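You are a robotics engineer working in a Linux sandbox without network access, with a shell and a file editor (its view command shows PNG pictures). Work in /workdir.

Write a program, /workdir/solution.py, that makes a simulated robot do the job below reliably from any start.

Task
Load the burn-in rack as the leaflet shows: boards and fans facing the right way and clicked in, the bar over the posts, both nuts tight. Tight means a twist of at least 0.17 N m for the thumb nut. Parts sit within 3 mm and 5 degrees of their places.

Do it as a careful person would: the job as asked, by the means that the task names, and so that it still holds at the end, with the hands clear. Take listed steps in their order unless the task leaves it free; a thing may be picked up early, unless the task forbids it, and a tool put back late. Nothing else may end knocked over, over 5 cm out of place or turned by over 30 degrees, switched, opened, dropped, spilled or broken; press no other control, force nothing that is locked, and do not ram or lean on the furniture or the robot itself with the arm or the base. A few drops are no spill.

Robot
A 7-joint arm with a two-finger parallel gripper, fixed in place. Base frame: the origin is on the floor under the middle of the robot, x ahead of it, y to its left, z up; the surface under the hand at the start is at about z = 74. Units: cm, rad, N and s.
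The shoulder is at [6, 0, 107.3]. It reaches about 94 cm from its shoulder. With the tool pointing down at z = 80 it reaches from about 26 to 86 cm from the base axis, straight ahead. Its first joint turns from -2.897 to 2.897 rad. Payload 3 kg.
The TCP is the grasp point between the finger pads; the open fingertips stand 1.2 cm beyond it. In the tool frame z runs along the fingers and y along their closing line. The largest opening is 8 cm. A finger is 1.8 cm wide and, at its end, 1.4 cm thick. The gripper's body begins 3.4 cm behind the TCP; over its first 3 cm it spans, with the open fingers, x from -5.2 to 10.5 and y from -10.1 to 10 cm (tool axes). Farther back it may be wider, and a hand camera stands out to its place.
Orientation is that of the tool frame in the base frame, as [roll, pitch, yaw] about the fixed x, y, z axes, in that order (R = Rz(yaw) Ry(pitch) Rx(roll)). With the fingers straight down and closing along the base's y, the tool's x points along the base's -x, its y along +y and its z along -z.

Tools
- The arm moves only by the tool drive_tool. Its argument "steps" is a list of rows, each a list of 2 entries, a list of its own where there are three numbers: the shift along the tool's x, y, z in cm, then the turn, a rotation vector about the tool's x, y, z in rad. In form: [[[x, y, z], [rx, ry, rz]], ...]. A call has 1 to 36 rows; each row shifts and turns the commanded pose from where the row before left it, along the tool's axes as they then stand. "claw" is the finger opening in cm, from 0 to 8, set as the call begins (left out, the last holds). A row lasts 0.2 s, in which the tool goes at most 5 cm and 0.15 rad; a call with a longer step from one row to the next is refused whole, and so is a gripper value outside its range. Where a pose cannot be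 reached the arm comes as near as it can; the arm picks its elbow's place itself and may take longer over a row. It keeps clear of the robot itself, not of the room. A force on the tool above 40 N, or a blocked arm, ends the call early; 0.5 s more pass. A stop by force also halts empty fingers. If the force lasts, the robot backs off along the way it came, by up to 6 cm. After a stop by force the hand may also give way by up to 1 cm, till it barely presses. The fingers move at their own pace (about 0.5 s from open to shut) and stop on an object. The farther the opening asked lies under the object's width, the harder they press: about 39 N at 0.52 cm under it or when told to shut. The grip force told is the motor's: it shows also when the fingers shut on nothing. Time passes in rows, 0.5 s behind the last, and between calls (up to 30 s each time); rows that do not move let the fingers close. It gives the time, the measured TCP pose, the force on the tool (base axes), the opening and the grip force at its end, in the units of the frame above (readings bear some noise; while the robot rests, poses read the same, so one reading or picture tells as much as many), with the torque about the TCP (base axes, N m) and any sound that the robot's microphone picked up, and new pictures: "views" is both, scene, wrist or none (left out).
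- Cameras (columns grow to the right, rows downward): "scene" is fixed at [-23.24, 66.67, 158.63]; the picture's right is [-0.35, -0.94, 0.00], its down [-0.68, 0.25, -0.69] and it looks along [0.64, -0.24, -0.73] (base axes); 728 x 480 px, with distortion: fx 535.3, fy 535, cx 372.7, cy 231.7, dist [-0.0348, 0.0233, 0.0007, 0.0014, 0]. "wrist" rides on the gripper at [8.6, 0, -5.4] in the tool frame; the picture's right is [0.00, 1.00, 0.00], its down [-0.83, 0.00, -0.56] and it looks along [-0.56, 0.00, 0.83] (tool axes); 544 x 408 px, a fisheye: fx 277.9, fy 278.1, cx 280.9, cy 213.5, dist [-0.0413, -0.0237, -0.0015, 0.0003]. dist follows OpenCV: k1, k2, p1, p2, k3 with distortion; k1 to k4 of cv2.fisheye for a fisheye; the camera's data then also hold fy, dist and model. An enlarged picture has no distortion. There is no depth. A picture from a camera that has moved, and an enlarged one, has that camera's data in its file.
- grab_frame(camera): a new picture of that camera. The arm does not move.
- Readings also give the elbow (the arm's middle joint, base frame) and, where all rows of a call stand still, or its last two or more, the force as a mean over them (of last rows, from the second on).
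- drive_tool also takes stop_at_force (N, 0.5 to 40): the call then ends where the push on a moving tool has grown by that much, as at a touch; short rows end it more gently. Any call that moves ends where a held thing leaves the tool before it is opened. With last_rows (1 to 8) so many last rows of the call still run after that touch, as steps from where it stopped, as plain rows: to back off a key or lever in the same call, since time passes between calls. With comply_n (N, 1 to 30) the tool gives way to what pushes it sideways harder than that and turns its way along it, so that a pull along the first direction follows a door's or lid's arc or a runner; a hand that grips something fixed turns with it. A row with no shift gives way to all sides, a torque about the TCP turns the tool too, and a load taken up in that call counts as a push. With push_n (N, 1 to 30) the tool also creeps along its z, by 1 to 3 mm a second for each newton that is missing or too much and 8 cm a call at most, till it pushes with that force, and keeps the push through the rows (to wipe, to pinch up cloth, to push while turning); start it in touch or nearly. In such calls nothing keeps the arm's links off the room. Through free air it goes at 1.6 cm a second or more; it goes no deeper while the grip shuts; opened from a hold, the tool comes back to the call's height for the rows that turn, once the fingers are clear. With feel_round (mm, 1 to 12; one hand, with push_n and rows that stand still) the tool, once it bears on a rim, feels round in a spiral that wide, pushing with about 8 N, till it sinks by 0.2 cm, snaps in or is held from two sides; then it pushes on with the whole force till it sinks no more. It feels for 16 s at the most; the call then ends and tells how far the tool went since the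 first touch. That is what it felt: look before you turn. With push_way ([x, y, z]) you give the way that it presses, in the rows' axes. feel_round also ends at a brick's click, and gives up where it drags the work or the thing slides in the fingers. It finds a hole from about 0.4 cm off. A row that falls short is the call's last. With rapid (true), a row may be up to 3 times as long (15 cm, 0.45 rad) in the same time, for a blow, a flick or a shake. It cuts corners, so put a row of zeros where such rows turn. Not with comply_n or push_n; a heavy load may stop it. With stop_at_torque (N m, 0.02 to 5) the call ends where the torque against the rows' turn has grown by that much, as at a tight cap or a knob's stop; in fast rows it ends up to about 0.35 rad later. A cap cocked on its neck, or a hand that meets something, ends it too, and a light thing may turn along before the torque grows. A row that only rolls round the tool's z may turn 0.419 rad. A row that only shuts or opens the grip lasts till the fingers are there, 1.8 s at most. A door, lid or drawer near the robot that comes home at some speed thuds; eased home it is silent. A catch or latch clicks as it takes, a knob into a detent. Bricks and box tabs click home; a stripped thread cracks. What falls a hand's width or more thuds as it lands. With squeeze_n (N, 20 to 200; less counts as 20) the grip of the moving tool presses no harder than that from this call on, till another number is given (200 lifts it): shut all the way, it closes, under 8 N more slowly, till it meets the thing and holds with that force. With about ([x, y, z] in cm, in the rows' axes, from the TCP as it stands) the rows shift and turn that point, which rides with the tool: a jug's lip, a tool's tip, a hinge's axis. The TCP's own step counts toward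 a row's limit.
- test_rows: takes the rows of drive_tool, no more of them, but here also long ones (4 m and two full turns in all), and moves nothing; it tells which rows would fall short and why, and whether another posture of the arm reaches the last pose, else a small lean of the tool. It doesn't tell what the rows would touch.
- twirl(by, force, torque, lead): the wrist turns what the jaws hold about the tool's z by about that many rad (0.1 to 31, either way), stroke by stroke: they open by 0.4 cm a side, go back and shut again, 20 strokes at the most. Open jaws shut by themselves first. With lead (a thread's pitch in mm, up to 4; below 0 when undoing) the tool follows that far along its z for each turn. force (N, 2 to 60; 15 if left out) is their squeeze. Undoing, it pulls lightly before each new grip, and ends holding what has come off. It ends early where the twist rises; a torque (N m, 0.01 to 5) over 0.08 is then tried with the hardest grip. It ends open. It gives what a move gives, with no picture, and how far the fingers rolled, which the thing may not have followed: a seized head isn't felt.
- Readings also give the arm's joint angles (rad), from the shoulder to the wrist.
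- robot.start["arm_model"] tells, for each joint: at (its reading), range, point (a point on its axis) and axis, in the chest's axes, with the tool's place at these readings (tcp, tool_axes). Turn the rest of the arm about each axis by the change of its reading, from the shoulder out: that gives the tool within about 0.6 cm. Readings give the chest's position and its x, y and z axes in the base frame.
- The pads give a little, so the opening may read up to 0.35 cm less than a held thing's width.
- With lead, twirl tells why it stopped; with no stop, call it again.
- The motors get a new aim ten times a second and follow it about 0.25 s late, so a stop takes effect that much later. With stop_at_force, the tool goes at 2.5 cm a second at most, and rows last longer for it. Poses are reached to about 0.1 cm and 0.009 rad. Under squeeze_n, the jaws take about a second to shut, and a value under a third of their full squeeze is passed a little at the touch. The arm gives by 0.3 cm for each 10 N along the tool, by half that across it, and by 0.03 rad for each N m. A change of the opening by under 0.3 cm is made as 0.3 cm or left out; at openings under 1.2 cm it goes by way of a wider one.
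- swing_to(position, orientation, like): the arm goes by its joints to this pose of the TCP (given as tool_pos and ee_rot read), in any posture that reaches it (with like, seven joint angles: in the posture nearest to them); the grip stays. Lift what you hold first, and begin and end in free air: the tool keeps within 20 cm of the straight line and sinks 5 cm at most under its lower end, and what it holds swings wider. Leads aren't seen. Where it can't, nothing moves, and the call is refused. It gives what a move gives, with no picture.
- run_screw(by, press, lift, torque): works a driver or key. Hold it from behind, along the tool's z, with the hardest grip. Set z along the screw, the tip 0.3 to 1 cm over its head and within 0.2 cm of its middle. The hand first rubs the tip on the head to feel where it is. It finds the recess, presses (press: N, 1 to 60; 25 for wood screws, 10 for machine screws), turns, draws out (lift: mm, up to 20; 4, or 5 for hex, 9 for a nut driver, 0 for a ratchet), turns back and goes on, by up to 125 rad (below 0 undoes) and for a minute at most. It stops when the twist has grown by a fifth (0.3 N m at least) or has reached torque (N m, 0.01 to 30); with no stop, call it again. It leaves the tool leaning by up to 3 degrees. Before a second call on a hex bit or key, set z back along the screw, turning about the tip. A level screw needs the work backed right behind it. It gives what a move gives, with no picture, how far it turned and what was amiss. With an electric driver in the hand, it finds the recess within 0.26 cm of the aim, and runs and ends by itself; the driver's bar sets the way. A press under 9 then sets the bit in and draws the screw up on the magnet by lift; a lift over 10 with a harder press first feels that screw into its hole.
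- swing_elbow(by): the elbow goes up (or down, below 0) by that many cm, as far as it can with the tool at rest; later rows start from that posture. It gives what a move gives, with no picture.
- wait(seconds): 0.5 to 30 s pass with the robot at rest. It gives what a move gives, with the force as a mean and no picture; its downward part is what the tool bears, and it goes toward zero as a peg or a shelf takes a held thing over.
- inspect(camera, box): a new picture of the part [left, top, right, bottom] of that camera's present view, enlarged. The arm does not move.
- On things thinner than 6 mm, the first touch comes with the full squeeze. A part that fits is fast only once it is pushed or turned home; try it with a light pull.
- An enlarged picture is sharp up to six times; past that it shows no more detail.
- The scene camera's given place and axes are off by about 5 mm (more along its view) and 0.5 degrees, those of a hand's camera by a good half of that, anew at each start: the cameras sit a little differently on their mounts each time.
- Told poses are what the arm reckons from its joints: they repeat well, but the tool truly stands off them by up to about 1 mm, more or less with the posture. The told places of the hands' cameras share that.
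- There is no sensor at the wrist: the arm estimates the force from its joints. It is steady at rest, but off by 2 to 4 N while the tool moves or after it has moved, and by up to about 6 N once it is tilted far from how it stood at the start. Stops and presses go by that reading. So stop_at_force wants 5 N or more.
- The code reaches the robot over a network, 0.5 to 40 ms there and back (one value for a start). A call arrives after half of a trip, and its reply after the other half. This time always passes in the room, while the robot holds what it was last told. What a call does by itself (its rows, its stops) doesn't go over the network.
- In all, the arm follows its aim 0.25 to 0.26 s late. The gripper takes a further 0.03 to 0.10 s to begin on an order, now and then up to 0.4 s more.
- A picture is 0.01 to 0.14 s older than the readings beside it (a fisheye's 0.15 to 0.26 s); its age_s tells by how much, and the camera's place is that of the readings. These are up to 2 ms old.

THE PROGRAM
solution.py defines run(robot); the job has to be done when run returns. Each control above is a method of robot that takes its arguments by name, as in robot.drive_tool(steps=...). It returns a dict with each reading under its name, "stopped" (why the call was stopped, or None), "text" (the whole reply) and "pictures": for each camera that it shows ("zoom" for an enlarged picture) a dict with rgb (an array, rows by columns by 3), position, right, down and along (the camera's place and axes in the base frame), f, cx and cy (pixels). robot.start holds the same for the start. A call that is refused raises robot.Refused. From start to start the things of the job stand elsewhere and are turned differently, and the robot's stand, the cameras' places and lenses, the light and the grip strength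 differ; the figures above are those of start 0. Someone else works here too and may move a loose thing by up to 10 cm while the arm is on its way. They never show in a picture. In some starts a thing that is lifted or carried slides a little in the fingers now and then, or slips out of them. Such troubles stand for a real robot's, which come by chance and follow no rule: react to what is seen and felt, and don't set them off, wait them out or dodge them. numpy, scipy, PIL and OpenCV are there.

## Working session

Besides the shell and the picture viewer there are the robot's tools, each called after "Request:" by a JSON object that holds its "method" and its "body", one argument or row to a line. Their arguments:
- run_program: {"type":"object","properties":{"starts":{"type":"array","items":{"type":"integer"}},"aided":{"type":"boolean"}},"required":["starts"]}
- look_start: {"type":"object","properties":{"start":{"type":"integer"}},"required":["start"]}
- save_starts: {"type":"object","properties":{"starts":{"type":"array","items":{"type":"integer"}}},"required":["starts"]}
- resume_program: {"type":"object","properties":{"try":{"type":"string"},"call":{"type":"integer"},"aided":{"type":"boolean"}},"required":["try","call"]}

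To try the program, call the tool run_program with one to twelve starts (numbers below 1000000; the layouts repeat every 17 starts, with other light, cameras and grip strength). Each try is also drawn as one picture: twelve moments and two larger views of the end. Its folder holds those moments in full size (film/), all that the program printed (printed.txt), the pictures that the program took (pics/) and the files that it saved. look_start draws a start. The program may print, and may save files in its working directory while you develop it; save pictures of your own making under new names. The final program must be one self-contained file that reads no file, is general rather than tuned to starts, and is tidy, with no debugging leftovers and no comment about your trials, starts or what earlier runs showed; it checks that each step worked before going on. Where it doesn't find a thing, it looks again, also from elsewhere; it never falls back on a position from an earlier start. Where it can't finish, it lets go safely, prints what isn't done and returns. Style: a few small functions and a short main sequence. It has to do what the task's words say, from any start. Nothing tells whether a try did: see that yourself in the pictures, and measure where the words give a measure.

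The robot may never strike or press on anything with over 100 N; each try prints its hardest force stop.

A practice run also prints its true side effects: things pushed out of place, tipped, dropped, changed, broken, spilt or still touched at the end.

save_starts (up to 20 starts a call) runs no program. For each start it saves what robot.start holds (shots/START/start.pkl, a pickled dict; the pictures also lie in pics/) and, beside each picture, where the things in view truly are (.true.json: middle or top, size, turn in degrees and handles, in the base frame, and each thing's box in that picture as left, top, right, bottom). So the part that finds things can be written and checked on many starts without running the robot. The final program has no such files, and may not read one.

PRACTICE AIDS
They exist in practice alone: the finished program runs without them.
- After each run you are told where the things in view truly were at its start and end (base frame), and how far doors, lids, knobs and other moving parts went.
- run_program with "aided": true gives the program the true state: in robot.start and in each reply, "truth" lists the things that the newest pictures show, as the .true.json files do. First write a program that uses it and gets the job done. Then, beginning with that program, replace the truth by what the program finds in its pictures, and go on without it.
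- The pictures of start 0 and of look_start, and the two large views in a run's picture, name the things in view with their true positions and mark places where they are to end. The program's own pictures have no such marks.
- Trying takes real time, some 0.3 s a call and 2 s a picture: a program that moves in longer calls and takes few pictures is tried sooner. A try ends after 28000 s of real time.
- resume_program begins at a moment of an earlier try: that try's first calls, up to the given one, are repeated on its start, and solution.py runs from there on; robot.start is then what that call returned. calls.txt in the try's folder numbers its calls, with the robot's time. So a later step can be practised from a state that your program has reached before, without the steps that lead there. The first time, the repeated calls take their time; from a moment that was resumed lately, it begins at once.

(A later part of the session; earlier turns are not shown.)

```bash
cd /workdir && cat src/h_job.py
```

```text
# ------------------------------------------------------------------ handling the parts

def size_up(cell, part):
    """Looks at a part from close by and corrects its pose; says whether it is still there."""
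    size, others = part.shape.radius, cell.besides(part)
    views = cell.watch(part, 13 + size, size + 2)
    ratings = {thing: rate(thing, views, others) for thing in look_alikes(part.at(part.T))}
    if max(ratings.values()) < 0.68:
        views += cell.watch(part, 16 + size, size + 4)
        places = [part.middle] + patches(part.kind, views, part.middle, 3, others)[:1]
        things = list(ratings) + list(filter(None, [search(part.kind, views, places, others, cell.sure, 0.68)]))
        for thing in [thing.at(thing.T) for thing in things]:
            fit(thing, views, others, [0.5, 0.5, 0.5, 10, 10, 6])
            things.append(thing)
        ratings = {thing: rate(thing, views, others) for thing in things}
    best = max(ratings, key=ratings.get)
    rest = settled(best, others)
    if part.kind != "board" and norm(rotvec(inv(rest.T) @ best.T)) < 0.15:
        ratings[rest] = rate(rest, views, others, level=True) + 0.05
    best = max(ratings, key=ratings.get)
    trace("size_up", best, list(ratings.values()), best.middle - part.middle)  #D
    part.T = levelled(best)
    return ratings[best] > cell.sure


def fetch(cell, kind, seat):
    """Sizes up a loose part of this kind: one in the seat's way, else the last one handled, unless it has failed twice.

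    With each search that it takes, fainter signs of the part are followed up.
    """
    near, due = None, Thing(kind, SHAPES[kind], seat)
    for _ in range(4):
        loose = [thing for thing in cell.besides(*cell.fixed) if thing.kind == kind]
        loose.sort(key=lambda thing: (min(thing.gap(due), thing.gap(due.at(raised(seat, 4)))) < 1, -(cell.tries[thing] // 2)))
        if loose and cell.tries[loose[-1]] < 4 and size_up(cell, loose[-1]):
            return loose[-1]
        if loose:
            cell.things.remove(loose[-1])
            cell.ghosts.append(loose[-1])
            near = loose[-1].middle
        cell.sure = max(cell.sure - 0.06, 0.3)
        cell.survey(near)
    cell.ghosts = []
    raise Trouble(f"a {kind} was not found")


def drag(cell, part):
    """Draws a part that the fingers cannot get round into the open, with their tips pressed on it."""
    cell.tries.update((part, "drag"))
    arm, (touch, move) = cell.arm, plan_drag(cell, part)
    trace("drag", touch, move[:3, 3])  #D
    arm.grip(0)
    cell.travel(raised(touch, 2))
    arm.settle(raised(touch, 0.7), 0.05)
    if lower(cell, 2.4, 5, 0.1):
        pressed = raised(arm.T, -0.2)
        arm.follow([pressed] + line(pressed, move @ pressed, 0.3), stop_at_force=18)
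        part.T = pose((arm.T - touch)[:3, 3] * (1, 1, 0)) @ part.T
    arm.follow(line(arm.T, raised(arm.T, 4), 0.6))
    cell.things.remove(part)
    cell.hunches = [settled(part, cell.things)]
    arm.grip(8)
    cell.survey(part.middle)


def take(cell, part, grasp):
    """Closes the fingers on the part, after a last look at it."""
    arm, opening = cell.arm, gape(grasp.width, grasp.skew)
    arm.grip(opening)
    cell.travel(skewed(part, grasp).T @ grasp.T @ grasp.back)
    seen = part.at(part.T)
    share = fit(seen, [arm.look(part.middle, part.shape.radius + 1)], cell.besides(part), [0.2, 0.2, 0.03, 0.5, 0.5, 1])
    trace("hover", share, inv(part.T) @ seen.T)  #D
    if share > 0.45:
        part.T = seen.T
    elif in_sight((arm.T @ arm.mount)[:3, 3], part, cell.besides(part)) > 0.3:
        raise Trouble(f"the {part.kind} is no longer where it was")
    goal, cell.grasp = skewed(part, grasp).T @ grasp.T, grasp
    arm.settle(goal @ grasp.back)
    arm.settle(goal if arm.follow(line(arm.T, goal, 0.3), stop_at_force=8) else raised(arm.T, 0.1), 0.04)
    if norm((goal - arm.T)[:3, 3]) < 0.5:
        arm.grip(0)
    if abs(arm.opening - grasp.width + 0.05) > 0.4:
        trace("opening", arm.opening, inv(goal) @ arm.T)  #D
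        arm.grip(opening)
        arm.follow(line(arm.T, goal @ grasp.back, 0.5))
        raise Trouble(f"the fingers did not get round the {part.kind}")
    cell.things.remove(part)
    cell.load = part.at(pose((inv(arm.T) @ goal)[:3, 3] * (1, 0, 1)) @ inv(grasp.T))


def lift(cell):
    """Draws the part up; a board that leans in a slot is first set upright, lest it jam there."""
    arm, held = cell.arm, cell.arm.T @ cell.load.T
    if cell.load.kind == "board" and tilt(held) < 7:
        foot = pose(held[:3, 3])
        arm.follow(line(arm.T, foot @ pose(turn=np.cross(held[:3, 2], Z)) @ inv(foot) @ arm.T, 0.2))
    if not arm.follow(line(arm.T, raised(arm.T, 2), 0.3), stop_at_force=20):
        raise Trouble(f"the {let_go(cell).kind} is held fast")
    study_load(cell)


def holding(cell):
    return cell.load is not None and cell.arm.opening > cell.grasp.width - 0.7


def study_load(cell):
    """Corrects the pose of the part in the fingers by a picture, which it returns."""
    arm, load = cell.arm, cell.load
    if not holding(cell):
        raise Trouble("a part has slipped out of the fingers")
    view = arm.look(apply(arm.T, load.middle), load.shape.radius + 2)
    if in_sight(view.T[:3, 3], load.at(arm.T @ load.T), [t for t in cell.things if t is not cell.rack]) < 0.4:
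        return view
    shares = {}
    for slack, enough in ((1, 0.75), (4, 0.55), (10, 0)):
        held = load.at(arm.T @ load.T)
        spread = [0.15 * slack ** 0.8, 0.05 * slack ** 0.6, 0.15 * slack ** 0.8, 0.4 * slack ** 0.6, 1.5 * slack, slack ** 0.6]
        shares[held] = fit(held, [view], cell.things, spread, arm.T, arm.T[:3, 3]) - 0.015 * slack
        if max(shares.values()) > enough:
            break
    held = max(shares, key=shares.get)
    trace("load", list(shares.values()), inv(arm.T) @ held.T @ cell.grasp.T)  #D
    if shares[held] < 0.35:
        raise Trouble(f"the {load.kind} does not lie in the fingers as it should")
    load.T = inv(arm.T) @ held.T
    return view


def let_go(cell):
    """Opens the fingers and draws them off the part, which it returns."""
    arm, part = cell.arm, cell.load.at(cell.arm.T @ cell.load.T)
    arm.grip(gape(cell.grasp.width))
    cell.load = None
    cell.things.append(part)
    arm.follow(line(arm.T, arm.T @ cell.grasp.back, 0.6))
    return part


def lower(cell, depth, force=7, stride=0.15):
    """Lowers the hand slowly till it bears on something; says whether it does."""
    arm = cell.arm
    return not arm.follow(line(arm.T, raised(arm.T, -depth), stride), stop_at_force=force)


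def set_down(cell, place):
    """Brings the part in the hand to rest on the bench, in this pose."""
    cell.carry(raised(place, 2.5))
    study_load(cell)
    cell.arm.settle(raised(place, 0.5) @ inv(cell.load.T), 0.06)
    lower(cell, 1.2, 6, 0.1)


def aim(cell, seat, height):
    """Brings the part to this height over its seat (given in the rack's frame), by a picture of both."""
    arm = cell.arm
    view = study_load(cell)
    held, rack = cell.load.at(arm.T @ cell.load.T), cell.rack.at(cell.rack.T)
    point = apply(rack.T, seat[:3, 3])
    views = [view] if held.shape.radius > 8 else [view, arm.look(point, 14)]
    share = fit(rack, views, cell.besides(cell.rack) + [held], [0.1, 0.1, 0.05, 0.1, 0.1, 0.2], pivot=point)
    goal = (rack.T if share > 0.4 else cell.rack.T) @ seat
    trace("aim", share, inv(cell.rack.T @ seat) @ goal, "off", inv(goal) @ held.T)  #D
    if cell.clearance(goal @ inv(cell.load.T), arm.opening, cell.things) < 0:
        raise Trouble(f"the {held.kind} has slid too far in the fingers")
    arm.settle(raised(goal, height) @ inv(cell.load.T))
    return goal


def insert(cell, seat, entry):
    """Lowers the part in the hand from the height at which it enters its seat till it is down."""
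    arm = cell.arm
    cell.carry(raised(cell.rack.T @ seat, entry + 2))
    for _ in range(3):
        aim(cell, seat, entry + 0.5)
        goal = aim(cell, seat, entry + 0.3)
        lower(cell, entry + 0.8, stride=0.15 if entry > 0.6 else 0.08)
        trace("lowered", inv(goal) @ arm.T @ cell.load.T, arm.force)  #D
        for force, options in ((10, {}), (15, {}), (12, {"feel_round": 3})):
            if holding(cell) and (arm.T @ cell.load.T - goal)[2, 3] > 0.3:
                arm.push(force, **options)
                trace("eased", force, inv(goal) @ arm.T @ cell.load.T, arm.force)  #D
        if (arm.T @ cell.load.T - goal)[2, 3] < 0.3:
            study_load(cell)
        if (arm.T @ cell.load.T - goal)[2, 3] < 0.4:
            return
        arm.follow(line(arm.T, raised(arm.T, (raised(goal, entry + 0.5) - arm.T @ cell.load.T)[2, 3]), 0.3))
    raise Trouble(f"the {cell.load.kind} does not enter its seat")


def press(cell):
    cell.arm.push(8)


def click_in(cell):
    """Presses harder and harder till a click has been heard."""
    for force in (15, 20, 25, 30, 30):
        if not cell.arm.clicks:
            cell.arm.push(force)
            trace("pressed", force, cell.arm.T, cell.arm.force)  #D
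    if not cell.arm.clicks:
        raise Trouble(f"the {cell.load.kind} does not click in")


def roll(arm, angle):
    """Rolls the tool about its z in short calls; returns the twist that each ends with."""
    twists = []
    for _ in range(8):
        arm.follow(line(arm.T, arm.T @ rot("z", angle / 8), 0.7), 0)
        twists.append(arm.twist)
    return twists


def tighten(cell):
    """Runs the nut down its post, and wrings it with the hardest grip till that shows it to be tight."""
    arm, rolled = cell.arm, 0.0
    start = apply(arm.T, cell.load.T[:3, 3] * (1, 0, 1))

    def centre():
        height = max(cell.rack.T[2, 3] + NUT_SEAT, start[2] - 0.1 - 0.1 * rolled / (2 * np.pi))
        arm.settle(shift(*start[:2], height + GRIPS["nut"][0].point[2]) @ rot("z", heading(arm.T[:3, 0]) + 180) @ DOWN, 0.05)

    for _ in range(10):
        reply = arm.note(arm.robot.twirl(by=9, lead=1, torque=0.3))
        rolled += reply["fingers rolled"]
        centre()
        if reply["stopped"] or rolled > 50:
            idle = np.median(roll(arm, -55 - np.degrees(arm.joints[6])))
            centre()
            arm.grip(0)
            twist = np.percentile(roll(arm, 100), 75) - idle if holding(cell) else 0
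            trace("twist", twist, rolled, arm.opening)  #D
            if twist > 0.19:
                return
            rolled += np.radians(100)
    raise Trouble("the nut does not come tight")


def in_place(cell, part, seat, views):
    """Whether the views show the part within 3 mm and 5 degrees of its seat, facing the right way."""
    rack = cell.rack.at(cell.rack.T)
    fit(rack, views, cell.besides(cell.rack), [0.1, 0.1, 0.05, 0.1, 0.1, 0.2], pivot=part.middle)
    due = part.at(rack.T @ seat)
    shares = {thing: fit(thing, views, cell.besides(part), [0.15, 0.15, 0.2, 1, 1, 1])
              for thing in look_alikes(due.at(due.T))}
    seen = max(shares, key=shares.get)
    trace("sits", part.kind, list(shares.values()), seen.middle - due.middle, np.degrees(rotvec(inv(due.T) @ seen.T)))  #D
    return shares[seen] > 0.5 and norm(seen.middle - due.middle) < 0.3 and norm(rotvec(inv(due.T) @ seen.T)) < np.radians(5)


def sits(cell, part, seat):
    size = part.shape.radius
    return (in_place(cell, part, seat, [cell.arm.look(part.middle, size + 5)])
            or in_place(cell, part, seat, cell.watch(part, 15 + size, size + 5, 3)))


# ------------------------------------------------------------------ the job

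# A part enters its seat at the height "entry"; "run" is how far it is then screwed down.
Step = namedtuple("Step", "kind seat entry fasten run", defaults=[0])
NUT_SEAT = 9.06
JOB = ([Step("guide", shift(0, y, PLATE) @ rot("z", 180 * (y > 0)), 0.7, press) for y in (3.25, -3.25)]
       + [Step("board", shift(x, 0, SLOT_FLOOR), 3.4, click_in) for x in SLOTS]
       + [Step("fan", shift(x, y, PLATE), 0.7, click_in) for x, y in FAN_POCKETS]
       + [Step("sleeve", shift(x, y, PLATE), POST_TOP - PLATE, press) for x, y in POSTS]
       + [Step("bar", shift(0, POSTS[0][1], 8.26), 2.0, press)]
       + [Step("nut", shift(x, y, NUT_SEAT), 0.5, tighten, 0.72) for x, y in POSTS])


def has_entered(step, part, place):
    """Whether the part already stands straight in its seat, though it may not be home."""
    off = inv(place) @ part.T
    return norm(off[:2, 3]) < 0.25 and off[2, 3] < step.run + 0.45 and norm(rotvec(off)[:2 + (step.kind not in ROUND)]) < 0.07


def move_on(cell, step):
    """Takes a part to the step's seat, or to a place from which it can get there; says whether it is seated."""
    seat = cell.rack.T @ step.seat
    part = fetch(cell, step.kind, seat)
    cell.tries[part] += 1
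    grasp, place, final = plan(cell, part, seat, step.run + step.entry + 2, 0 if step.run else 25)
    if grasp is None:
        drag(cell, part)
        return False
    trace("plan", step.kind, grasp.name, grasp.skew, final, place, "lean", tilt(part.T @ grasp.T @ DOWN), place is not None and tilt(place @ grasp.T @ DOWN))  #D
    cell.tries[grasp.name] += 1
    take(cell, part, grasp)
    if final and has_entered(step, part, place):
        lower(cell, 0.4)
    else:
        lift(cell)
        cell.arm.clicks = 0
        if place is None:
            raise Trouble(f"the {step.kind} cannot be turned upright")
        if final or (step.kind == "board" and tilt(place) < 5):
            insert(cell, raised(inv(cell.rack.T) @ place, step.run), step.entry)
        else:
            set_down(cell, place)
    if final:
        step.fasten(cell)
    part = let_go(cell)
    part.T = place
    if final and sits(cell, part, inv(cell.rack.T) @ place):
        cell.fixed.append(part)
        cell.seats[part] = inv(cell.rack.T) @ place
    return part in cell.fixed


def put_away(cell):
    """Lowers the part in the hand onto a free spot of the bench, as it hangs, and lets go."""
    arm, load = cell.arm, cell.load
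    for rise in (1, 2, 3, 3):
        if cell.clearance(arm.T, arm.opening, cell.things, load=load) < 0.5:
            arm.follow(line(arm.T, raised(arm.T, rise), 0.3), stop_at_force=25)
    if holding(cell):
        ways = (cell.route(raised(there.T, 3) @ inv(load.T)) for there in set_aside(cell))
        arm.follow(next(filter(None, ways), []), stop_at_force=15)
        lower(cell, 20, 6)
        let_go(cell)


def free_hand(cell):
    """Puts away what the hand holds and draws it out from among the things; returns a part that it lost, as it left."""
    arm = cell.arm
    if holding(cell):
        put_away(cell)
    lost, cell.load = cell.load and cell.load.at(arm.T @ cell.load.T), None
    for _ in range(4):
        if cell.clearance(arm.T, arm.opening, cell.things) < 1 or (lost and arm.T[2, 3] < BENCH_Z + 14):
            arm.follow(line(arm.T, arm.T @ shift(z=-3), 0.6), stop_at_force=20)
    return lost


def recover(cell, step):
    """Frees the hand, and looks for what fell out of it: where it fell, in its seat, and elsewhere."""
    lost = free_hand(cell)
    if lost:
        heights = np.arange(step.run + 0.15, step.run + step.entry, 0.7)
        cell.hunches = [stood(lost, cell.things)] + [lost.at(raised(cell.rack.T @ step.seat, h)) for h in heights]
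        cell.arm.grip(8)
        cell.survey(lost.middle)


def install(cell, step):
    troubles, cell.tries, cell.hunches, cell.ghosts, cell.sure = [], Counter(), [], [], SURE
    for _ in range(16):
        try:
            recover(cell, step)
            if move_on(cell, step):
                return
        except (Trouble, cell.arm.robot.Refused) as trouble:
            trace("TROUBLE", trouble)  #D
            troubles.append(str(trouble))
    raise Trouble("; ".join(dict.fromkeys(troubles)) or f"the {step.kind} does not come to sit in its place")


def inspect_work(cell):
    """Draws the hand back from the rack, and names the parts that are out of place."""
    cell.arm.grip(8)
    views = cell.watch(cell.rack, 32, 17, 3)
    return [part.kind for part, seat in cell.seats.items()
            if not in_place(cell, part, seat, views) and not sits(cell, part, seat)]


def run(robot):
    robot = _Spy(robot)  #D
    cell, to_do = Cell(robot), list(JOB)
    _STATE["cell"] = cell  #D
    try:
        cell.find_fixtures()
        cell.survey()
        cell.calibrate(cell.watch(cell.rack, 26, 17, 3))
        while to_do:
            checkpoint(cell, to_do[0])  #D
            install(cell, to_do[0])
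            to_do.pop(0)
        amiss = inspect_work(cell)
        print(f"Not done, out of place: {', '.join(amiss)}." if amiss else "The rack is loaded.")
    except (Trouble, robot.Refused) as trouble:
        print(f"Not done: {', '.join(step.kind for step in to_do) or 'the last check'} ({trouble}).")
        with suppress(Trouble, robot.Refused):
            free_hand(cell)
    except Exception:  #D
        import traceback; trace(traceback.format_exc()); print("CRASH")  #D
```

```bash
cd /workdir && cat src/f_cell.py
```

```text
# ------------------------------------------------------------------ moving and looking among the things

STOCK = {"magazine": 1, "holder": 1, "guide": 2, "board": 6, "fan": 2, "bar": 1, "nut": 2, "sleeve": 2}
SIDE_ROOM = 14  # The working area is what the large things span, and this much more along the bench.
SIDESTEPS = [UP] + [pose(length * spin[:3, 0]) for length in (1, 3) for spin in SPINS[::2]]
STATIONS = [[(-26, 0), (2, -5), (30, 0)], [(38, -8), (30, 16), (0, 12), (-30, 12), (-14, -12), (14, -12)]]


def raised(T, height):
    return shift(z=height) @ T


class Relief:
    """The heights of the bench and the things on it, on a grid."""
    STEP, COUNT = 0.3, 600

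    def __init__(self, things, middle):
        self.corner = middle[:2] - self.STEP * self.COUNT / 2
        grid = np.mgrid[:self.COUNT, :self.COUNT, :1].reshape(3, -1).T * self.STEP + (*self.corner, BENCH_Z)
        self.heights = np.float32(grid[:, 2])
        for thing in things:
            near = ((grid > thing.low) & (grid < thing.high))[:, :2].all(1)
            eye, points = raised(thing.T, 1000)[:3, 3], apply(thing.T, thing.shape.points)
            rays = grid[near] - eye
            depth, _ = thing.shape.cast(apply(inv(thing.T), eye), rays @ thing.T[:3, :3])
            self.heights[near] = np.maximum(self.heights[near], eye[2] + depth * rays[:, 2])
            np.maximum.at(self.heights, self.index(points), points[:, 2])

    def index(self, points):
        cells = np.int32((points[..., :2] - self.corner) / self.STEP + 0.5).clip(0, self.COUNT - 1)
        return cells[..., 0] * self.COUNT + cells[..., 1]

    def widened(self, margin):
        disc = cv2.getStructuringElement(cv2.MORPH_ELLIPSE, (2 * round(margin / self.STEP) + 1,) * 2)
        return cv2.dilate(self.heights.reshape(self.COUNT, -1), disc).ravel()


def underside(bodies):
    """The lowest point of the bodies' edges over each square cm."""
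    points = np.vstack([apply(body.T, body.shape.points) for body in bodies])
    points = points[np.argsort(points[:, 2])]
    return points[np.unique(np.floor(points[:, :2]) @ (1, 1000), return_index=True)[1]]


class Cell:
    """The arm, the things known to be on the bench, and the part in the hand (in the tool frame)."""

    def __init__(self, robot):
        self.arm, self.things, self.load, self.grasp = Arm(robot), [], None, None
        self.rack, self.leaflet, self.area, self.fixed, self.sightings = None, None, None, [], []
        self.seats, self.hunches, self.ghosts, self.tries, self.headroom = {}, [], [], Counter(), 27.0
        self.sure = SURE

    def besides(self, *things):
        return [thing for thing in self.things if thing not in things]

    def clearance(self, T, opening, obstacles, wrist=None, load=None):
        bodies = [Thing("hand", hand_shape(round(opening, 1)), T)]
        bodies += [Thing("wrist", WRIST, pose(wrist))] if wrist is not None else []
        bodies += [load.at(T @ load.T)] if load else []
        above = min(body.low[2] for body in bodies) - BENCH_Z - self.headroom
        return min([above] + [body.gap(thing) for body in bodies for thing in obstacles])

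    def passable(self, poses, margin):
        within, wrists = self.arm.reaches(poses, 0.03)
        return within[within.argmax():].all() and all(
            self.clearance(T, self.arm.opening, self.things, wrist, self.load) > margin for T, wrist in zip(poses, wrists))

    def leeway(self, T):
        """The clearance that can be kept near this pose."""
        return min(0.6, self.clearance(T, self.arm.opening, self.things, load=self.load)) - 0.15

    def route(self, goal):
        """The lowest clear way to the goal: up, round the robot, and down; if need be, after a step aside."""
        arm, arriving = self.arm, max(self.leeway(goal), 0)
        leaving = min(self.leeway(arm.T), arriving)
        watchdog()  #D
        for margin, step in product((leaving, min(leaving, 0.1)), SIDESTEPS):
            for rise in (0, 2, 4, 6, 8, 10, 13, 16, 20, 25, 30):
                level = min(arm.T[2, 3], goal[2, 3]) + rise
                A, B = (raised(T, max(0, level - T[2, 3])) for T in (step @ arm.T, goal))
                up, down = line(arm.T, step @ arm.T, 0.3) + line(step @ arm.T, A, 1.6), line(B, goal, 1.6)
                if not self.passable(down, arriving):
                    return None
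                if not self.passable(up + down[-1:], margin):
                    break
                if self.passable([A] + arm.arc(A, B, 2.2), 1.2):
                    if step is not UP or margin < leaving: trace("sidestep", step[:2, 3], margin)  #D
                    return up + [A] + arm.arc(A, B, 4) + [B] + down
        return None

    def travel(self, goal):
        way = self.route(goal)
        if way is None:
            raise Trouble("there is no clear way for the hand")
        self.arm.go(way)

    def overhang(self, points):
        """How far each point lies outside the working area of the bench; below 0 inside."""
        local, (low, high) = apply(inv(self.rack.T), points), self.area
        return np.maximum(low - local, local - high)[..., :2].max(-1)

    def low_way(self, goal):
        """A way for the part in the hand on which it would not fall far, nor off the bench."""
        arm, relief, rng = self.arm, Relief(self.things, self.rack.middle), np.random.default_rng(0)
        poses = np.array([arm.T] + arm.arc(arm.T, goal, 2.5, 30))
        hand, (*maps, crowd) = hand_shape(round(arm.opening, 1)), map(relief.widened, (0.6, 1.8, 3.6))
        bodies = [[self.load.at(T @ self.load.T), Thing("hand", hand, T)] for T in poses]
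        bottoms, lows = [underside(pair) for pair in bodies], np.array([load.low[2] for load, _ in bodies])
        waves = np.sin(np.linspace(0, np.pi, len(poses))[:, None] * np.arange(1, 6)) / np.arange(1, 6) ** 1.3
        radii = np.r_[norm((poses[:, :3, 3] - arm.shoulder)[:, :2]), 40, 70]
        bends = np.zeros((1, 5, 3))
        for width in (12, 6, 3, 1.5, 0.7):
            bends = np.vstack([bends, rng.choice(bends, 400) + rng.normal(size=(400, 5, 3)) * (width, width, 0)])
            shifts = waves @ bends
            for k, points in enumerate(bottoms):
                index = relief.index(points + shifts[:, k, None])
                far = norm((poses[k] - poses[[0, -1]])[:, :2, 3] + shifts[:, k, None, :2]).min(1) > 4
                tight, wide = ((heights[index] - points[:, 2]).max(1) for heights in maps)
                shifts[:, k, 2] = np.maximum(np.where(far, wide, tight) + 1.3, BENCH_Z + 2 - lows[k])
            tops = cv2.erode(cv2.dilate(poses[:, 2, 3] + shifts[..., 2], np.ones((1, 7))), np.ones((1, 5)))
            shifts[..., 2] = tops - poses[:, 2, 3]
            shifts = np.pad(shifts, ((0, 0), (1, 1), (0, 0)))
            ways = np.pad(poses[:, :3, 3], ((1, 1), (0, 0)), "edge") + shifts
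            radius = norm((ways - arm.shoulder)[..., :2])
            harm = (2 + np.pad(lows, 1, "edge") + shifts[..., 2] - BENCH_Z + (self.overhang(ways) + 7).clip(0)
                    + 3 * abs(radius - radius.clip(radii.min(), radii.max()))
                    + (crowd[relief.index(ways)] - BENCH_Z) * 7 / self.load.shape.radius)
            order = np.argsort((norm(np.diff(ways, axis=1)) * (harm[:, 1:] + harm[:, :-1])).sum(1))
            bends = bends[order[:12]]
        return along([arm.T] + [pose(step) @ T for step, T in zip(shifts[order[0], 1:], poses)] + [goal], 1.8)

    def carry(self, place):
        """Brings the part in the hand to this pose."""
        goal = place @ inv(self.load.T)
        way = self.low_way(goal)
        if self.passable(way, min(self.leeway(self.arm.T), max(self.leeway(goal), 0))):
            self.arm.go(way)
        else:
            trace("no low way")  #D
            self.travel(goal)

    def mind_posture(self):
        """If the upper arm has wound itself round, unwinds it high above the bench."""
        if abs(self.arm.joints[2]) > 1.2:
            self.travel(self.arm.from_polar((self.arm.polar(self.rack.T)[0], 42, 6, 0, 0, 40)))
            self.arm.unwind()
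            trace("unwound", self.arm.joints)  #D

    def vantages(self, point, distance):
        """Reachable poses from which the camera sees the point at this distance."""
        poses = []
        for yaw, pitch in product(range(0, 360, 30), (0, 15, 30)):
            T = rot("z", yaw) @ DOWN @ rot("y", pitch)
            camera = T @ self.arm.mount @ rot("x", 6)
            poses.append(pose(point - camera[:3, 3] - distance * camera[:3, 2]) @ T)
        return [T for T, within in zip(poses, self.arm.reaches(poses)[0]) if within]

    def tour(self, thing, distance, count):
        """Brings the camera to count places, well apart, with a good sight of the thing; stops at each."""
        arm, point, used = self.arm, thing.middle, []
        options = []
        for T in self.vantages(point, distance) + self.vantages(point, distance + 9):
            eye = (T @ arm.mount)[:3, 3]
            if self.clearance(T, arm.opening, self.things, load=self.load) > 1.3:
                side = (eye - point) / norm(eye - point)
                merit = 2 * in_sight(eye, thing, self.besides(thing)) - norm(eye - point) / 15 + 3 * min(norm(side[:2]), 0.3)
                options.append((T, side, merit))
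        for _ in range(min(len(options), count + 8)):
            if len(used) == count:
                break
            spin = arm.polar(arm.T)[5]
            options.sort(key=lambda o: o[2] - abs(arm.polar(o[0])[5] - spin) / 500
                         + 2 * min([0.55] + [norm(o[1] - side) for side in used]))
            T, side, _ = options.pop()
            way = self.route(T)
            if way:
                arm.go(way)
                used.append(side)
                yield

    def watch(self, thing, distance, radius, count=2):
        self.mind_posture()
        return [self.arm.look(thing.middle, radius) for _ in self.tour(thing, distance, count)]

    def calibrate(self, views):
        """Finds where the rack stands and how the camera sits on the hand from all views of the rack so far."""
        arm, rack = self.arm, self.rack
        marks = np.vstack([box(-14.6, 14.6, -4.6, 8.4, PLATE, PLATE)[:4], [(*post, POST_TOP) for post in POSTS]])
        for view in views:
            seen = rack.at(rack.T)
            share = fit(seen, [view], self.besides(rack), [1.2, 1.2, 0.3, 0.5, 0.5, 1.5])
            trace("calibrate", share, inv(rack.T) @ seen.T)  #D
            if share > 0.5:
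                self.sightings.append((view.T @ inv(arm.mount_error), apply(inv(view.T) @ seen.T, marks)))
        if len(self.sightings) < 2:
            raise Trouble("the hand's camera does not see the rack")
        level = shift(*rack.T[:2, 3], BENCH_Z) @ rot("z", heading(rack.T[:3, 0]))

        def errors(x):
            found = [x / (0.35, 0.35, 0.35, 0.006, 0.006, 0.006, 5, 5, 0.03, 0.0005, 0.0005, 1)]
            for camera, seen in self.sightings:
                local = apply(inv(camera @ pose(x[:3], x[3:6])) @ level @ pose(x[6:9], x[9:]), marks)
                found.append((local * seen[:, 2:] / local[:, 2:] - seen)[:, :2].ravel() / 0.06)
            return np.concatenate(found)

        x = least_squares(errors, np.zeros(12), loss="soft_l1", f_scale=2).x
        arm.mount_error, rack.T = pose(x[:3], x[3:6]), level @ pose(x[6:9], x[9:])
        trace("calibrated", arm.mount_error, rack.T, 0.06 * errors(x)[12:].std())  #D

    def find_rack(self):
        """Finds the rack, roughly, by the fixed camera or else by the hand's."""
        arm = self.arm
        for bearing in (None, -30, 70, 20):
            if bearing is not None:
                self.travel(arm.from_polar((bearing, 45, 8, 0, 0, 0)))
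            view = arm.look_from_outside() if bearing is None else arm.look(apply(arm.T, (-15, 0, 40)), 80)
            rack = search("rack", [view], patches("rack", [view], (35, 15), 55, []), [])
            if rack:
                return rack
        raise Trouble("the rack was not found")

    def find_fixtures(self):
        """Finds the rack and the leaflet, keeping high above them."""
        arm, self.rack = self.arm, self.find_rack()
        self.things, wide, near = [self.rack], [], []
        for _ in self.tour(self.rack, 42, 4):
            wide.append(arm.look(self.rack.middle, 80))
            near.append(arm.look(self.rack.middle, 19))
        self.calibrate(near)
        share, self.leaflet = search_leaflet(wide, self.rack)
        trace("leaflet", share, inv(self.rack.T) @ self.leaflet.T)  #D
        if share < 0.35:
            raise Trouble("the leaflet was not found")
        self.things.append(self.leaflet)
        self.fixed = list(self.things)

    def missing(self):
        return [kind for kind, count in STOCK.items() for _ in range(count - sum(t.kind == kind for t in self.things))]

    def find(self, kind, views):
        """Searches the views for a thing in reach, but not under the leaflet or where it was twice seen in error."""
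        leaflet = inv(self.leaflet.T)
        places = [place for place in patches(kind, views, self.rack.middle, 60, self.things)
                  if norm((place - self.arm.shoulder)[:2]) < 92 and not (abs(apply(leaflet, place)[:2] - (0, 12)) < 20).all()
                  and sum(norm((place - ghost.middle)[:2]) < ghost.shape.radius for ghost in self.ghosts) < 2]
        hunches = [thing.at(thing.T) for thing in self.hunches if thing.kind == kind]
        thing = search(kind, views, [hunch.middle for hunch in hunches[:1]] + places, self.things, self.sure, hunches=hunches)
        if kind == "holder" and thing and thing.T[:3, 1] @ self.rack.T[:3, 1] < 0:
            thing.T = thing.T @ rot("z", 180)
        return thing

    def take_stock(self, views, doubted):
        """Forgets the doubted things that the views show to be gone, and searches them for all that is missing."""
        for thing in doubted:
            seen, sight = thing.at(thing.T), best_views(views, thing.middle, 3)
            if thing in self.things and len(sight) > 1:
                rating = rate(seen, sight, self.besides(thing))
                if rating < self.sure - 0.09:
                    trace("gone", thing, rating)  #D
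                    self.things.remove(thing)
                elif rating > 0.55 and norm(seen.middle - thing.middle) > 0.3:
                    trace("shifted", thing, seen, rating)  #D
                    thing.T = seen.T
        if self.missing().count("board") == 6:
            full = self.find("full magazine", views)
            if full:
                self.things.append(Thing("magazine", SHAPES["magazine"], full.T))
                self.things += [Thing("board", SHAPES["board"], full.T @ slot) for slot in MAGAZINE_SLOTS[::-1]]
        for kind in self.missing():
            self.things += filter(None, [self.find(kind, views)])

    def survey(self, near=None):
        """Finds the loose things from above, first near a place; while some are missing, looks from elsewhere."""
        self.headroom, views, doubted = 13.0, [], self.besides(*self.fixed)
        rounds = [[(apply(self.rack.T, (x, y, 1)), 40, 27, 2) for x, y in stations] for stations in STATIONS]
        for stations in ([[((*near[:2], BENCH_Z + 2), 30, 17, 3)]] if near is not None else []) + rounds:
            for point, distance, radius, count in stations:
                views += self.watch(Thing("place", WRIST, pose(point)), distance, radius, count)
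            self.take_stock(views, doubted)
            if not self.missing() or not views:
                break
        self.headroom = 0.0
        if not views:
            raise Trouble("the hand cannot get a sight of the bench")
        if self.area is None:
            large = apply(inv(self.rack.T), np.vstack([thing.corners for thing in self.things if thing.shape.radius > 8]))
            self.area = large.min(0) - (SIDE_ROOM, 0, 0), large.max(0) + (SIDE_ROOM, 0, 0)
        trace("surveyed", [t for t in self.things[2:] if t not in doubted and t not in self.fixed], "missing", self.missing())  #D
```

```bash
cd /workdir && cat dev/t32.py dev/off.py dev/g.sh; ls runs | tail -30 | tr '\n' ' '; ls -t /tmp/bash_jobs.$UID | head -3
```

```text
exec(open('/workdir/dev/off.py').read())
# plan replays: run:cp:view  (the part as known just after that view)
for a in sys.argv[1:]:
    run,cp,vi=a.split(':'); cell,V=offline(run,int(cp),int(vi)); step=JOB[int(cp)]; cell.load=None; v=V[int(vi)-1]
    part=min((t for t in cell.besides(*cell.fixed) if t.kind==step.kind),key=lambda t:norm(v.project(t.middle)-v.size/2))
    for _ in range(4):
        t0=time.time(); g,place,final=plan(cell,part,cell.rack.T@step.seat,step.run+step.entry+2,0 if step.run else 25)
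        print(a,ps(part.T),'->',g and g.name,place is not None and ps(place),final,place is not None and round(peril(cell,part.at(place)),1),f'{time.time()-t0:.0f}s',flush=True)
        if final or place is None: break
        part.T=place; part.T=settled(part,[]).T if tilt(place)<30 else place
exec(open('/workdir/dev/base.py').read())
class Fake:
    def __init__(s,start): s.start=start
def foot(run):
    d=pickle.load(open(f'/workdir/runs/{run}/cp0.pkl','rb')) if glob.glob(f'/workdir/runs/{run}/cp0.pkl') else None
    TT=[Thing(k,SHAPES[k],T) for k,T,_ in d['things']]; P=apply(inv(TT[0].T),np.vstack([t.corners for t in TT if t.shape.radius>8])); return P.min(0)-(SIDE_ROOM,0,0),P.max(0)+(SIDE_ROOM,0,0)
def offline(run,cp,view=None):
    d=pickle.load(open(f'/workdir/runs/{run}/cp{cp}.pkl','rb')); cell=Cell(Fake(d['start']))
    cell.things=[Thing(k,SHAPES[k],T) for k,T,_ in d['things']]; cell.fixed=[t for t,(_,_,f) in zip(cell.things,d['things']) if f]
    cell.arm.mount_error,cell.arm.gain,cell.area,cell.headroom=d['err'],d['gain'],foot(run),0.0
    V=load_views(run)
    if view is not None:
        v=V[view]; n=[t.middle for t in cell.fixed]; cell.things=list(v.things); cell.fixed=[t for t in cell.things if min(norm(t.middle-m) for m in n)<1e-3]
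        cell.arm.T=v.tool; cell.arm.opening=round(v.blind[0].shape.solids[2][0][:,1].min()*2,1); cell.load=v.load and v.load.at(inv(v.tool)@v.load.T)
    cell.rack,cell.leaflet=cell.things[:2]
    return cell,V
#!/bin/bash
# g.sh run from lines width : log without the call lines
awk -v p="$2" '$0~p{f=1} f' runs/$1/log.txt | grep -vE '  \* |joints| aim | hover | load | search |lowered|pressed' | cut -d' ' -f2- | tr -s ' ' | sed -E 's/(size_up [^>]*>) \[([^]]*)\].*/\1/' | cut -c1-${4:-130} | head -$3
033_start77 033_start78 033_start80 033_start81 033_start83 033_start84 034_start100 034_start85 034_start86 034_start87 034_start88 034_start89 034_start90 034_start93 034_start94 034_start95 034_start98 034_start99 035_start101 035_start102 035_start104 035_start105 035_start107 035_start115 035_start116 035_start117 035_start91 035_start92 035_start96 035_start97 a50aac67d182
```

```bash
cd /workdir && ls runs/035_start104 | tr '\n' ' '; grep -nE "TROUBLE|plan " runs/035_start104/log.txt | cut -c1-170 | head -12; grep -nE "TROUBLE|plan |drag" runs/035_start102/log.txt | cut -c1-150 | tail -12; cat dev/t26.py
```

```text
calls.txt cp0.pkl cp1.pkl film film.png log.txt pics printed.txt solution.py views.pkl 26:436s c55 v19 plan guide (2, 1, 0) 0 True <[42.74 42.97 75.36] r[ -0.    -0.03 135.04]> lean 0.06 0.02
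31:460s c71 v21 TROUBLE injected
36:505s c92 v26 plan guide (0, 1, 0) 0 True <[42.74 42.97 75.36] r[ -0.    -0.03 135.04]> lean 4.89 0.02
50:579s c138 v34 plan guide (0, -1, 0) 0 True <[38.14 38.37 75.36] r[  0.02  -0.   -44.96]> lean 0.05 0.02
54:600s c158 v36 TROUBLE injected
156:2690s c359 v77 TROUBLE the hand finds no way to take a guide
173:2954s c401 v86 plan guide (9, 1, -45) 0 False None lean 6.40 False
178:2965s c421 v88 TROUBLE the guide cannot be turned upright
184:3133s c434 v90 plan guide (14, -1, 7) 0 False None lean 1.90 False
188:3145s c451 v92 TROUBLE the guide cannot be turned upright
193:3267s c463 v94 plan guide (14, -1, 7) 0 False None lean 1.98 False
197:3279s c479 v96 TROUBLE the guide cannot be turned upright
295:2733s c1094 v212 TROUBLE injected
299:2816s c1110 v216 plan fan (0, -1, 0) 0 True <[51.71 52.84 75.36] r[  0.02  -0.03 -45.05]> lean 0.07 0.03
316:2878s c1159 v226 plan sleeve (0, -1, 0) 0 True <[36.58 61.34 75.35] r[ 0.01 -0.03 14.95]> lean 0.03 0.03
331:2923s c1216 v236 plan sleeve (0, -1, 0) 0 True <[54.25 43.64 75.36] r[ 0.01 -0.03 14.95]> lean 0.02 0.03
347:2974s c1270 v246 plan bar (1, 1, 0) 0 True <[45.41 52.49 82.25] r[  0.02  -0.03 -45.05]> lean 0.05 0.03
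366:3056s c1323 v254 plan nut (1, -1, 35) 0 False <[62. 16. 74.] r[0. 0. 0.]> lean 10.00 10.00
369:3064s c1339 v255 TROUBLE a part has slipped out of the fingers
373:3104s c1361 v260 plan nut (1, -1, 35) 0 False <[62. 16. 74.] r[0. 0. 0.]> lean 10.00 10.00
380:3135s c1392 v265 plan nut (0, 1, 0) 0 True <[36.58 61.34 83.05] r[-0.   -0.03 44.95]> lean 0.00 0.03
384:3156s c1414 v267 TROUBLE injected
388:3180s c1435 v272 plan nut (0, 1, 0) 0 True <[36.58 61.34 83.05] r[-0.   -0.03 44.95]> lean 0.01 0.03
407:3291s c1507 v282 plan nut (0, -1, 0) 0 True <[54.24 43.64 83.06] r[  0.01  -0.03 -15.05]> lean 0.01 0.03
exec(open('/workdir/dev/t25.py').read().split("if __name__")[0])
ims=[];names=[]
for a in sys.argv[1:]:
    run,cp,vi=a.split(':'); cell,V=offline(run,int(cp),int(vi)+1); v=V[int(vi)]; step=JOB[int(cp)]; cell.load=None
    part=min((t for t in cell.besides(*cell.fixed) if t.kind==step.kind),key=lambda t:norm(v.project(t.middle)-v.size/2))
    t0=time.time(); here=holds(cell,part,cell.besides(part),skews=(0,-20,20,-40,40) if 60<tilt(part.T)<120 else (0,)); t1=time.time()
    try:
        T,move=plan_drag(cell,part); p2=part.at(move@part.T); after=holds(cell,p2,cell.besides(part),skews=(0,-20,20,-40,40) if 60<tilt(part.T)<120 else (0,))
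        msg=f'drag {move[:2,3]} lean {tilt(T@DOWN):.0f} at {apply(inv(part.T),T[:3,3])} then {len(after)}'; P=[np.linspace(T[:3,3],(move@T)[:3,3],12)]
    except Trouble as t: msg=str(t); P=[]
    print(a,'holds',list(here)[:3],f'{t1-t0:.0f}s',msg,f'{time.time()-t1:.0f}s'); ims.append(draw(cell,P,a)); names.append(a)
tile(ims,4,'v/a.png',w=400,names=names)
```

```bash
cd /workdir && cat src/d_arm.py
```

```text
# ------------------------------------------------------------------ the arm and its cameras

BENCH_Z = 74.0
DOWN = rot("y", 180)
STILL = [[[0, 0, 0], [0, 0, 0]]]
SHARPEST = 40  # Pixels to the cm, beyond which the shapes are not exact enough.


class Trouble(Exception):
    """A step did not work."""


def line(A, B, stride):
    """Poses from A straight to B, at most a stride apart."""
    step = inv(A) @ B
    count = int(max(norm(step[:3, 3]) / stride, norm(rotvec(step)) / min(0.1, 0.1 * stride))) + 1
    return [A @ pose(step[:3, 3] * k, rotvec(step) * k) for k in np.arange(1, count + 1) / count]


def along(poses, stride):
    return [T for A, B in zip(poses, poses[1:]) for T in line(A, B, stride)]


def camera_pose(picture):
    T = pose(picture["position"])
    T[:3, :3] = Rotation.from_matrix(np.c_[picture["right"], picture["down"], picture["along"]]).as_matrix()
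    return T


def balanced(rgb, gain):
    return np.uint8((rgb * gain).clip(1, 255))


def white_balance(rgb):
    """The gain that gives the bench, the commonest light grey in a picture, its usual colour."""
    colours = rgb.reshape(-1, 3)[::7]
    tones = tone(colours)
    grey = (abs(tones[:, :2]) < 0.25).all(1) & (tones[:, 2] > np.percentile(tones[:, 2], 90) - 0.6)
    return COLOURS[BENCH] / np.median(colours[grey], 0)


class Arm:
    def __init__(self, robot):
        self.robot, self.model = robot, {key: np.array(value) for key, value in robot.start["arm_model"].items()}
        self.chest = np.array(robot.start["chest position"])
        self.shoulder = self.chest + self.model["point"][0]
        self.clicks = 0
        self.note(robot.start)
        self.lens = robot.start["pictures"]["wrist"]
        self.mount, self.mount_error, self.gain = inv(self.T) @ camera_pose(self.lens), np.eye(4), None

    def note(self, reply):
        self.T = pose(reply["tool_pos"], Rotation.from_euler("xyz", reply["ee_rot"]).as_rotvec())
        self.opening, self.force, self.twist = reply["opening"], np.array(reply["force"]), reply["moment"][2]
        self.stopped, self.joints = reply["stopped"], reply["joint angles"]
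        self.clicks += "snap" in str(reply.get("heard"))
        if abs(self.joints[2]) > 0.7: trace("joints", self.joints, self.T[:3, 3])  #D
        return reply

    def polar(self, T):
        """A pose as bearing, radius and height about the shoulder, the tool's lean (two numbers) and its spin."""
        offset = T[:3, 3] - self.shoulder
        local = rot("z", -heading(offset)) @ T @ DOWN
        axis = np.cross((0, 0, 1), local[:3, 2])
        lean = axis / max(norm(axis), 1e-9) * np.radians(tilt(local))
        spin = (heading((pose(turn=-lean) @ local)[:3, 0]) + 135) % 360 - 135
        return np.array([heading(offset), norm(offset[:2]), offset[2], *lean[:2], spin])

    def from_polar(self, values):
        bearing, radius, height, lean_x, lean_y, spin = values
        return (pose(self.shoulder) @ rot("z", bearing) @ pose((radius, 0, height), (lean_x, lean_y, 0))
                @ rot("z", spin) @ DOWN)

    def arc(self, A, B, stride, least=1):
        """Poses from A round the robot to B, the way that the last joint can go."""
        a, b = self.polar(A), self.polar(B)
        travel = norm(np.r_[np.radians(b[0] - a[0]) * max(a[1], b[1]), (b - a)[1:3]])
        turn = np.radians(abs(b[0] - a[0] + b[5] - a[5])) + norm((b - a)[3:5])
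        count = int(1.5 * max(travel / stride, turn / 0.1)) + least
        return [self.from_polar(a + (b - a) * k * k * (3 - 2 * k)) for k in np.arange(1, count + 1) / count]

    def kinematics(self, joints):
        """For rows of joint angles: the tool's axes and place, and each joint's axis and place."""
        model, R, p = self.model, np.eye(3), np.zeros((len(joints), 3))
        axes, points = np.zeros((2, len(joints), 7, 3))
        for i in range(7):
            axes[:, i], points[:, i] = R @ model["axis"][i], R @ model["point"][i] + p
            turn = Rotation.from_rotvec(axes[:, i] * (joints[:, i, None] - model["at"][i])).as_matrix()
            R, p = turn @ R, np.einsum("nij,nj->ni", turn, p - points[:, i]) + points[:, i]
        return R @ model["tool_axes"].T, R @ model["tcp"] + p + self.chest, axes, points + self.chest

    def reaches(self, poses, reserve=0.15):
        """Which poses the arm reaches, elbow up and this far off its limits, and where its wrist then is."""
        poses, low, high = np.array(poses), *(self.model["range"].T + [[0.03], [-0.03]])
        low[[2, 3, 4, 5]], high[[2, 4]] = (-0.65, 0.57, -1.75, -0.5), (0.65, 1.75)
        low, high = low + reserve, high - reserve
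        joints = np.array([(np.radians(v[0]), 0.3, 0, 1.7, 0, 1.1, -np.radians(v[5])) for v in map(self.polar, poses)])
        for _ in range(25):
            R, p, axes, points = self.kinematics(joints)
            error = np.c_[(poses[:, :3, 3] - p) / 30, Rotation.from_matrix(poses[:, :3, :3] @ R.swapaxes(1, 2)).as_rotvec()]
            J = np.concatenate([np.cross(axes, p[:, None] - points) / 30, axes], 2) * np.array([1, 1, 0.3, 1, 1, 1, 1])[:, None]
            step = (J @ np.linalg.solve(J.swapaxes(1, 2) @ J + 0.002 * np.eye(6), error[..., None]))[..., 0]
            joints = (joints + step.clip(-0.4, 0.4) * (1, 1, 0.3, 1, 1, 1, 1)).clip(low, high)
        return norm(error) < 0.004, points[:, 5]

    def follow(self, poses, rest=2, **options):
        """Drives through the poses, one a row; says whether it went all the way."""
        poses = along([self.T] + poses, 4.5)
        steps = [inv(A) @ B for A, B in zip([self.T] + poses, poses)]
        rows = [[step[:3, 3].tolist(), rotvec(step).tolist()] for step in steps] + STILL * rest
        for i in range(0, len(rows), 36):
            self.note(self.robot.drive_tool(steps=rows[i:i + 36], **options))
            if "left the tool" in str(self.stopped):
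                raise Trouble("a part has slipped out of the fingers")
            if self.stopped:
                return False
        return True

    def go(self, poses):
        """Drives through the poses in free air, then brings the elbow back to the top."""
        if not self.follow(poses, 3):
            raise Trouble(self.stopped)
        if 0.3 < abs(self.joints[2]) < 1.5:
            self.note(self.robot.swing_elbow(by=20))

    def unwind(self):
        """Swings into the usual posture at the present pose."""
        bearing, *_, spin = np.radians(self.polar(self.T))
        self.note(self.robot.swing_to(position=self.T[:3, 3].tolist(), like=[bearing, -0.2, 0, 2.2, 0, 1, -spin],
                                      orientation=Rotation.from_matrix(self.T[:3, :3]).as_euler("xyz").tolist()))

    def come_to_rest(self):
        for _ in range(8):
            before = self.T
            self.follow([], 1)
            if norm((self.T - before)[:3, 3]) < 0.025:
                break

    def settle(self, T, within=0.025):
        for _ in range(5):
            error = inv(self.T) @ T
            if norm(error[:3, 3]) + 8 * norm(rotvec(error)) < 2 * within:
                break
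            self.follow(line(self.T, T, 0.5))

    def grip(self, opening, **options):
        self.follow([], 4, claw=float(opening), **options)

    def push(self, force, **options):
        """Presses straight down with this force."""
        self.follow([], 8, push_n=force, push_way=(-self.T[2, :3]).tolist(), **options)

    def look(self, point, radius):
        """An enlarged picture, by the hand's camera, of what lies within the radius of the point."""
        self.come_to_rest()
        local = apply(inv(self.T @ self.mount), point)
        off_axis = np.arctan2(norm(local[:2]), local[2])
        middle = (self.lens["cx"], self.lens["cy"]) + self.lens["f"] * off_axis * local[:2] / (norm(local[:2]) + 1e-9)
        size = np.array(self.lens["rgb"].shape[1::-1]) - 1
        half = np.clip(self.lens["f"] * np.arctan(1.41 * radius / norm(local)) / 1.43, 35, 200)
        middle = middle.clip(half, size - half)
        picture = self.robot.inspect(camera="wrist", box=[*(middle - half), *(middle + half)])["pictures"]["zoom"]
        if self.gain is None:
            self.gain = white_balance(picture["rgb"])
        hand = Thing("hand", blind_shape(round(self.opening, 1)), self.T)
        view = View(balanced(picture["rgb"], self.gain), picture["f"], (picture["cx"], picture["cy"]),
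                    camera_pose(picture) @ self.mount_error, [hand])
        scale = min(1.0, SHARPEST * norm(local) / view.f)
        view = view.scaled(np.zeros(2), scale, np.int32(scale * view.size)) if scale < 0.9 else view
        keep_view(view, self)  #D
        return view

    def look_from_outside(self):
        picture = self.robot.grab_frame(camera="scene")["pictures"]["scene"]
        f, centre = picture["f"], (picture["cx"], picture["cy"])
        lens = np.array([[f, 0, centre[0]], [0, picture.get("fy", f), centre[1]], [0, 0, 1]])
        plain = np.array([[f, 0, centre[0]], [0, f, centre[1]], [0, 0, 1]])
        rgb = cv2.undistort(picture["rgb"], lens, np.array(picture.get("dist", np.zeros(5))), None, plain)
        return View(balanced(rgb, white_balance(rgb)), f, centre, camera_pose(picture))
```

```bash
cd /workdir && grep -nE "TROUBLE| drag " runs/035_start102/log.txt | grep -v injected | cut -c1-150 | head -12; ls runs/035_start102 | tr '\n' ' '; sed -n 150,156p runs/035_start104/log.txt | cut -c1-150
```

```text
95:748s c276 v57 TROUBLE a part has slipped out of the fingers
184:1395s c604 v113 drag <[45.24 69.66 76.11] r[-166.49  -44.61  -29.36]> [-2.08  5.48 -0.  ]
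190:1460s c632 v118 drag <[43.06 75.08 76.11] r[-166.49  -44.61  -29.36]> [ 2.1  -5.94 -0.  ]
196:1585s c667 v125 drag <[45.05 69.22 76.16] r[-166.49  -44.61  -29.36]> [ 0.18  3.89 -0.  ]
202:1700s c698 v132 drag <[45.27 73.03 76.12] r[-166.49  -44.61  -29.36]> [-4.04 -3.91 -0.  ]
207:1761s c721 v137 drag <[41.86 72.53 76.12] r[-166.49  -44.61  -29.36]> [ 2.03  1.89 -0.  ]
212:1821s c746 v142 drag <[42.44 73.1  76.12] r[-166.49  -44.61  -29.36]> [ 2.15 -1.92 -0.  ]
217:1880s c772 v147 drag <[45.1  69.1  76.13] r[-41.55 155.05   7.33]> [ 0.15  4.01 -0.  ]
224:1983s c804 v154 drag <[45.3  72.95 76.14] r[-41.55 155.05   7.33]> [-4.04 -3.84 -0.  ]
231:2094s c834 v161 drag <[41.83 72.53 76.1 ] r[-166.49  -44.61  -29.36]> [ 2.03  1.89 -0.  ]
236:2165s c861 v166 drag <[42.43 73.05 76.12] r[-166.49  -44.61  -29.36]> [ 2.21 -1.94 -0.  ]
242:2235s c888 v171 drag <[45.21 69.08 76.11] r[-41.55 155.05   7.33]> [ 0.19  4.   -0.  ]
calls.txt cp0.pkl cp1.pkl cp10.pkl cp11.pkl cp12.pkl cp13.pkl cp14.pkl cp2.pkl cp3.pkl cp4.pkl cp5.pkl cp6.pkl cp7.pkl cp8.pkl cp9.pkl film film.png log.txt pics printed.txt solution.py views.pkl 2597s c337 v70   * swing_elbow {'by': 20} 1015.20 [17.04 50.04 104.86] [-1.00 1.40 0.60] 8.00 out of reach, approached as far as the arm can: row 1
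2600s c341 v71   * swing_elbow {'by': 20} 1021.80 [29.46 30.46 104.91] [-0.50 2.10 0.40] 8.00 out of reach, approached as far as the arm can: row 1
2608s c351 v74   * swing_elbow {'by': 20} 1042.20 [52.87 14.22 104.85] [-0.80 2.50 -0.40] 8.00 out of reach, approached as far as the arm can: row 1
2649s c353 v75 search board [0.75@17,54/4]
2649s c353 v75 surveyed [guide<[39.53 32.06 74.99] yaw -45.0 tilt 92.7> board<[17.43 54.11 79.61] yaw -123.6 tilt 3.7>] missing []
2664s c359 v77 size_up guide<[39.49 32.02 74.62] yaw -44.8 tilt 91.6> [0.67 0.73 0.57 0.63 0.72] [-0.04 -0.04 -0.37]
2690s c359 v77 TROUBLE the hand finds no way to take a guide
```

```bash
cd /workdir && sed -n 96,184p runs/035_start102/log.txt | grep -vE '  \* |joints| aim | hover | load | search |lowered|pressed' | cut -c1-140 | tail -22; python dev/t26.py 035_start102:7:112 035_start102:7:131
```

```text
925s c298 v62 plan board (4, -1, 35) 0 False <[54.   28.63 74.77] r[ 66.33  66.33 -71.13]> lean 6.08 6.00
964s c336 v67 size_up board<[54.11 24.02 74.59] yaw -94.6 tilt 86.0> [0.80] [0.11 0.02 0.09]
1073s c336 v67 plan board (4, 1, 15) 0 False <[49.23 45.7  76.49] r[ -0.03  -0.03 134.95]> lean 55.95 29.99
1137s c387 v76 size_up board<[48.82 46.12 81.04] yaw 134.5 tilt 0.1> [0.84] [ 0.02  0.   -0.06]
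1140s c387 v76 plan board (0, -1, 0) 0 True <[42.87 52.07 76.19] r[  0.02  -0.03 -45.05]> lean 0.13 0.03
1192s c441 v84 sits board [0.92] [ 0.01 -0.01  0.01] [-0.01 -0.03 -0.09]
1192s c441 v84 ===== board 5
1198s c448 v86 size_up board<[27.66 74.82 79.47] yaw -159.6 tilt 3.5> [0.78] [-0.07 -0.08  0.15]
1202s c448 v86 plan board (0, -1, 0) 0 True <[44.99 49.95 76.19] r[  0.02  -0.03 -45.05]> lean 3.51 0.03
1255s c498 v94 sits board [0.88] [ 0.01 -0.    0.01] [-0.01  0.07  0.16]
1255s c498 v94 ===== board 6
1263s c505 v96 size_up board<[30.72 75.93 79.52] yaw -159.6 tilt 3.4> [0.77] [-0.11 -0.09  0.19]
1267s c505 v96 plan board (2, -1, -7) 0 True <[47.11 47.82 76.19] r[  0.02  -0.03 -45.05]> lean 10.44 6.99
1315s c556 v104 sits board [0.86] [ 0.01 -0.01  0.01] [ 0.03 -0.25 -0.06]
1315s c556 v104 ===== board 7
1321s c562 v106 size_up board<[33.82 77.02 79.44] yaw -159.7 tilt 3.5> [0.88] [-0.12 -0.13  0.08]
1323s c562 v106 plan board (2, -1, -15) 0 True <[49.23 45.7  76.19] r[  0.02  -0.03 -45.05]> lean 18.52 14.99
1347s c585 v108 INJECT board at [-12.57  13.09   6.81]
1347s c585 v108 TROUBLE injected
1371s c598 v111 surveyed [board<[46.12 72.53 74.61] yaw -75.5 tilt 89.4>] missing []
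1377s c604 v113 size_up board<[46.08 72.52 74.74] yaw -129.9 tilt 89.8> [0.77] [-0.04 -0.01  0.13]
1395s c604 v113 drag <[45.24 69.66 76.11] r[-166.49  -44.61  -29.36]> [-2.08  5.48 -0.  ]Traceback (most recent call last):
  File "/workdir/dev/t26.py", line 5, in <module>
    part=min((t for t in cell.besides(*cell.fixed) if t.kind==step.kind),key=lambda t:norm(v.project(t.middle)-v.size/2))
ValueError: min() iterable argument is empty
```

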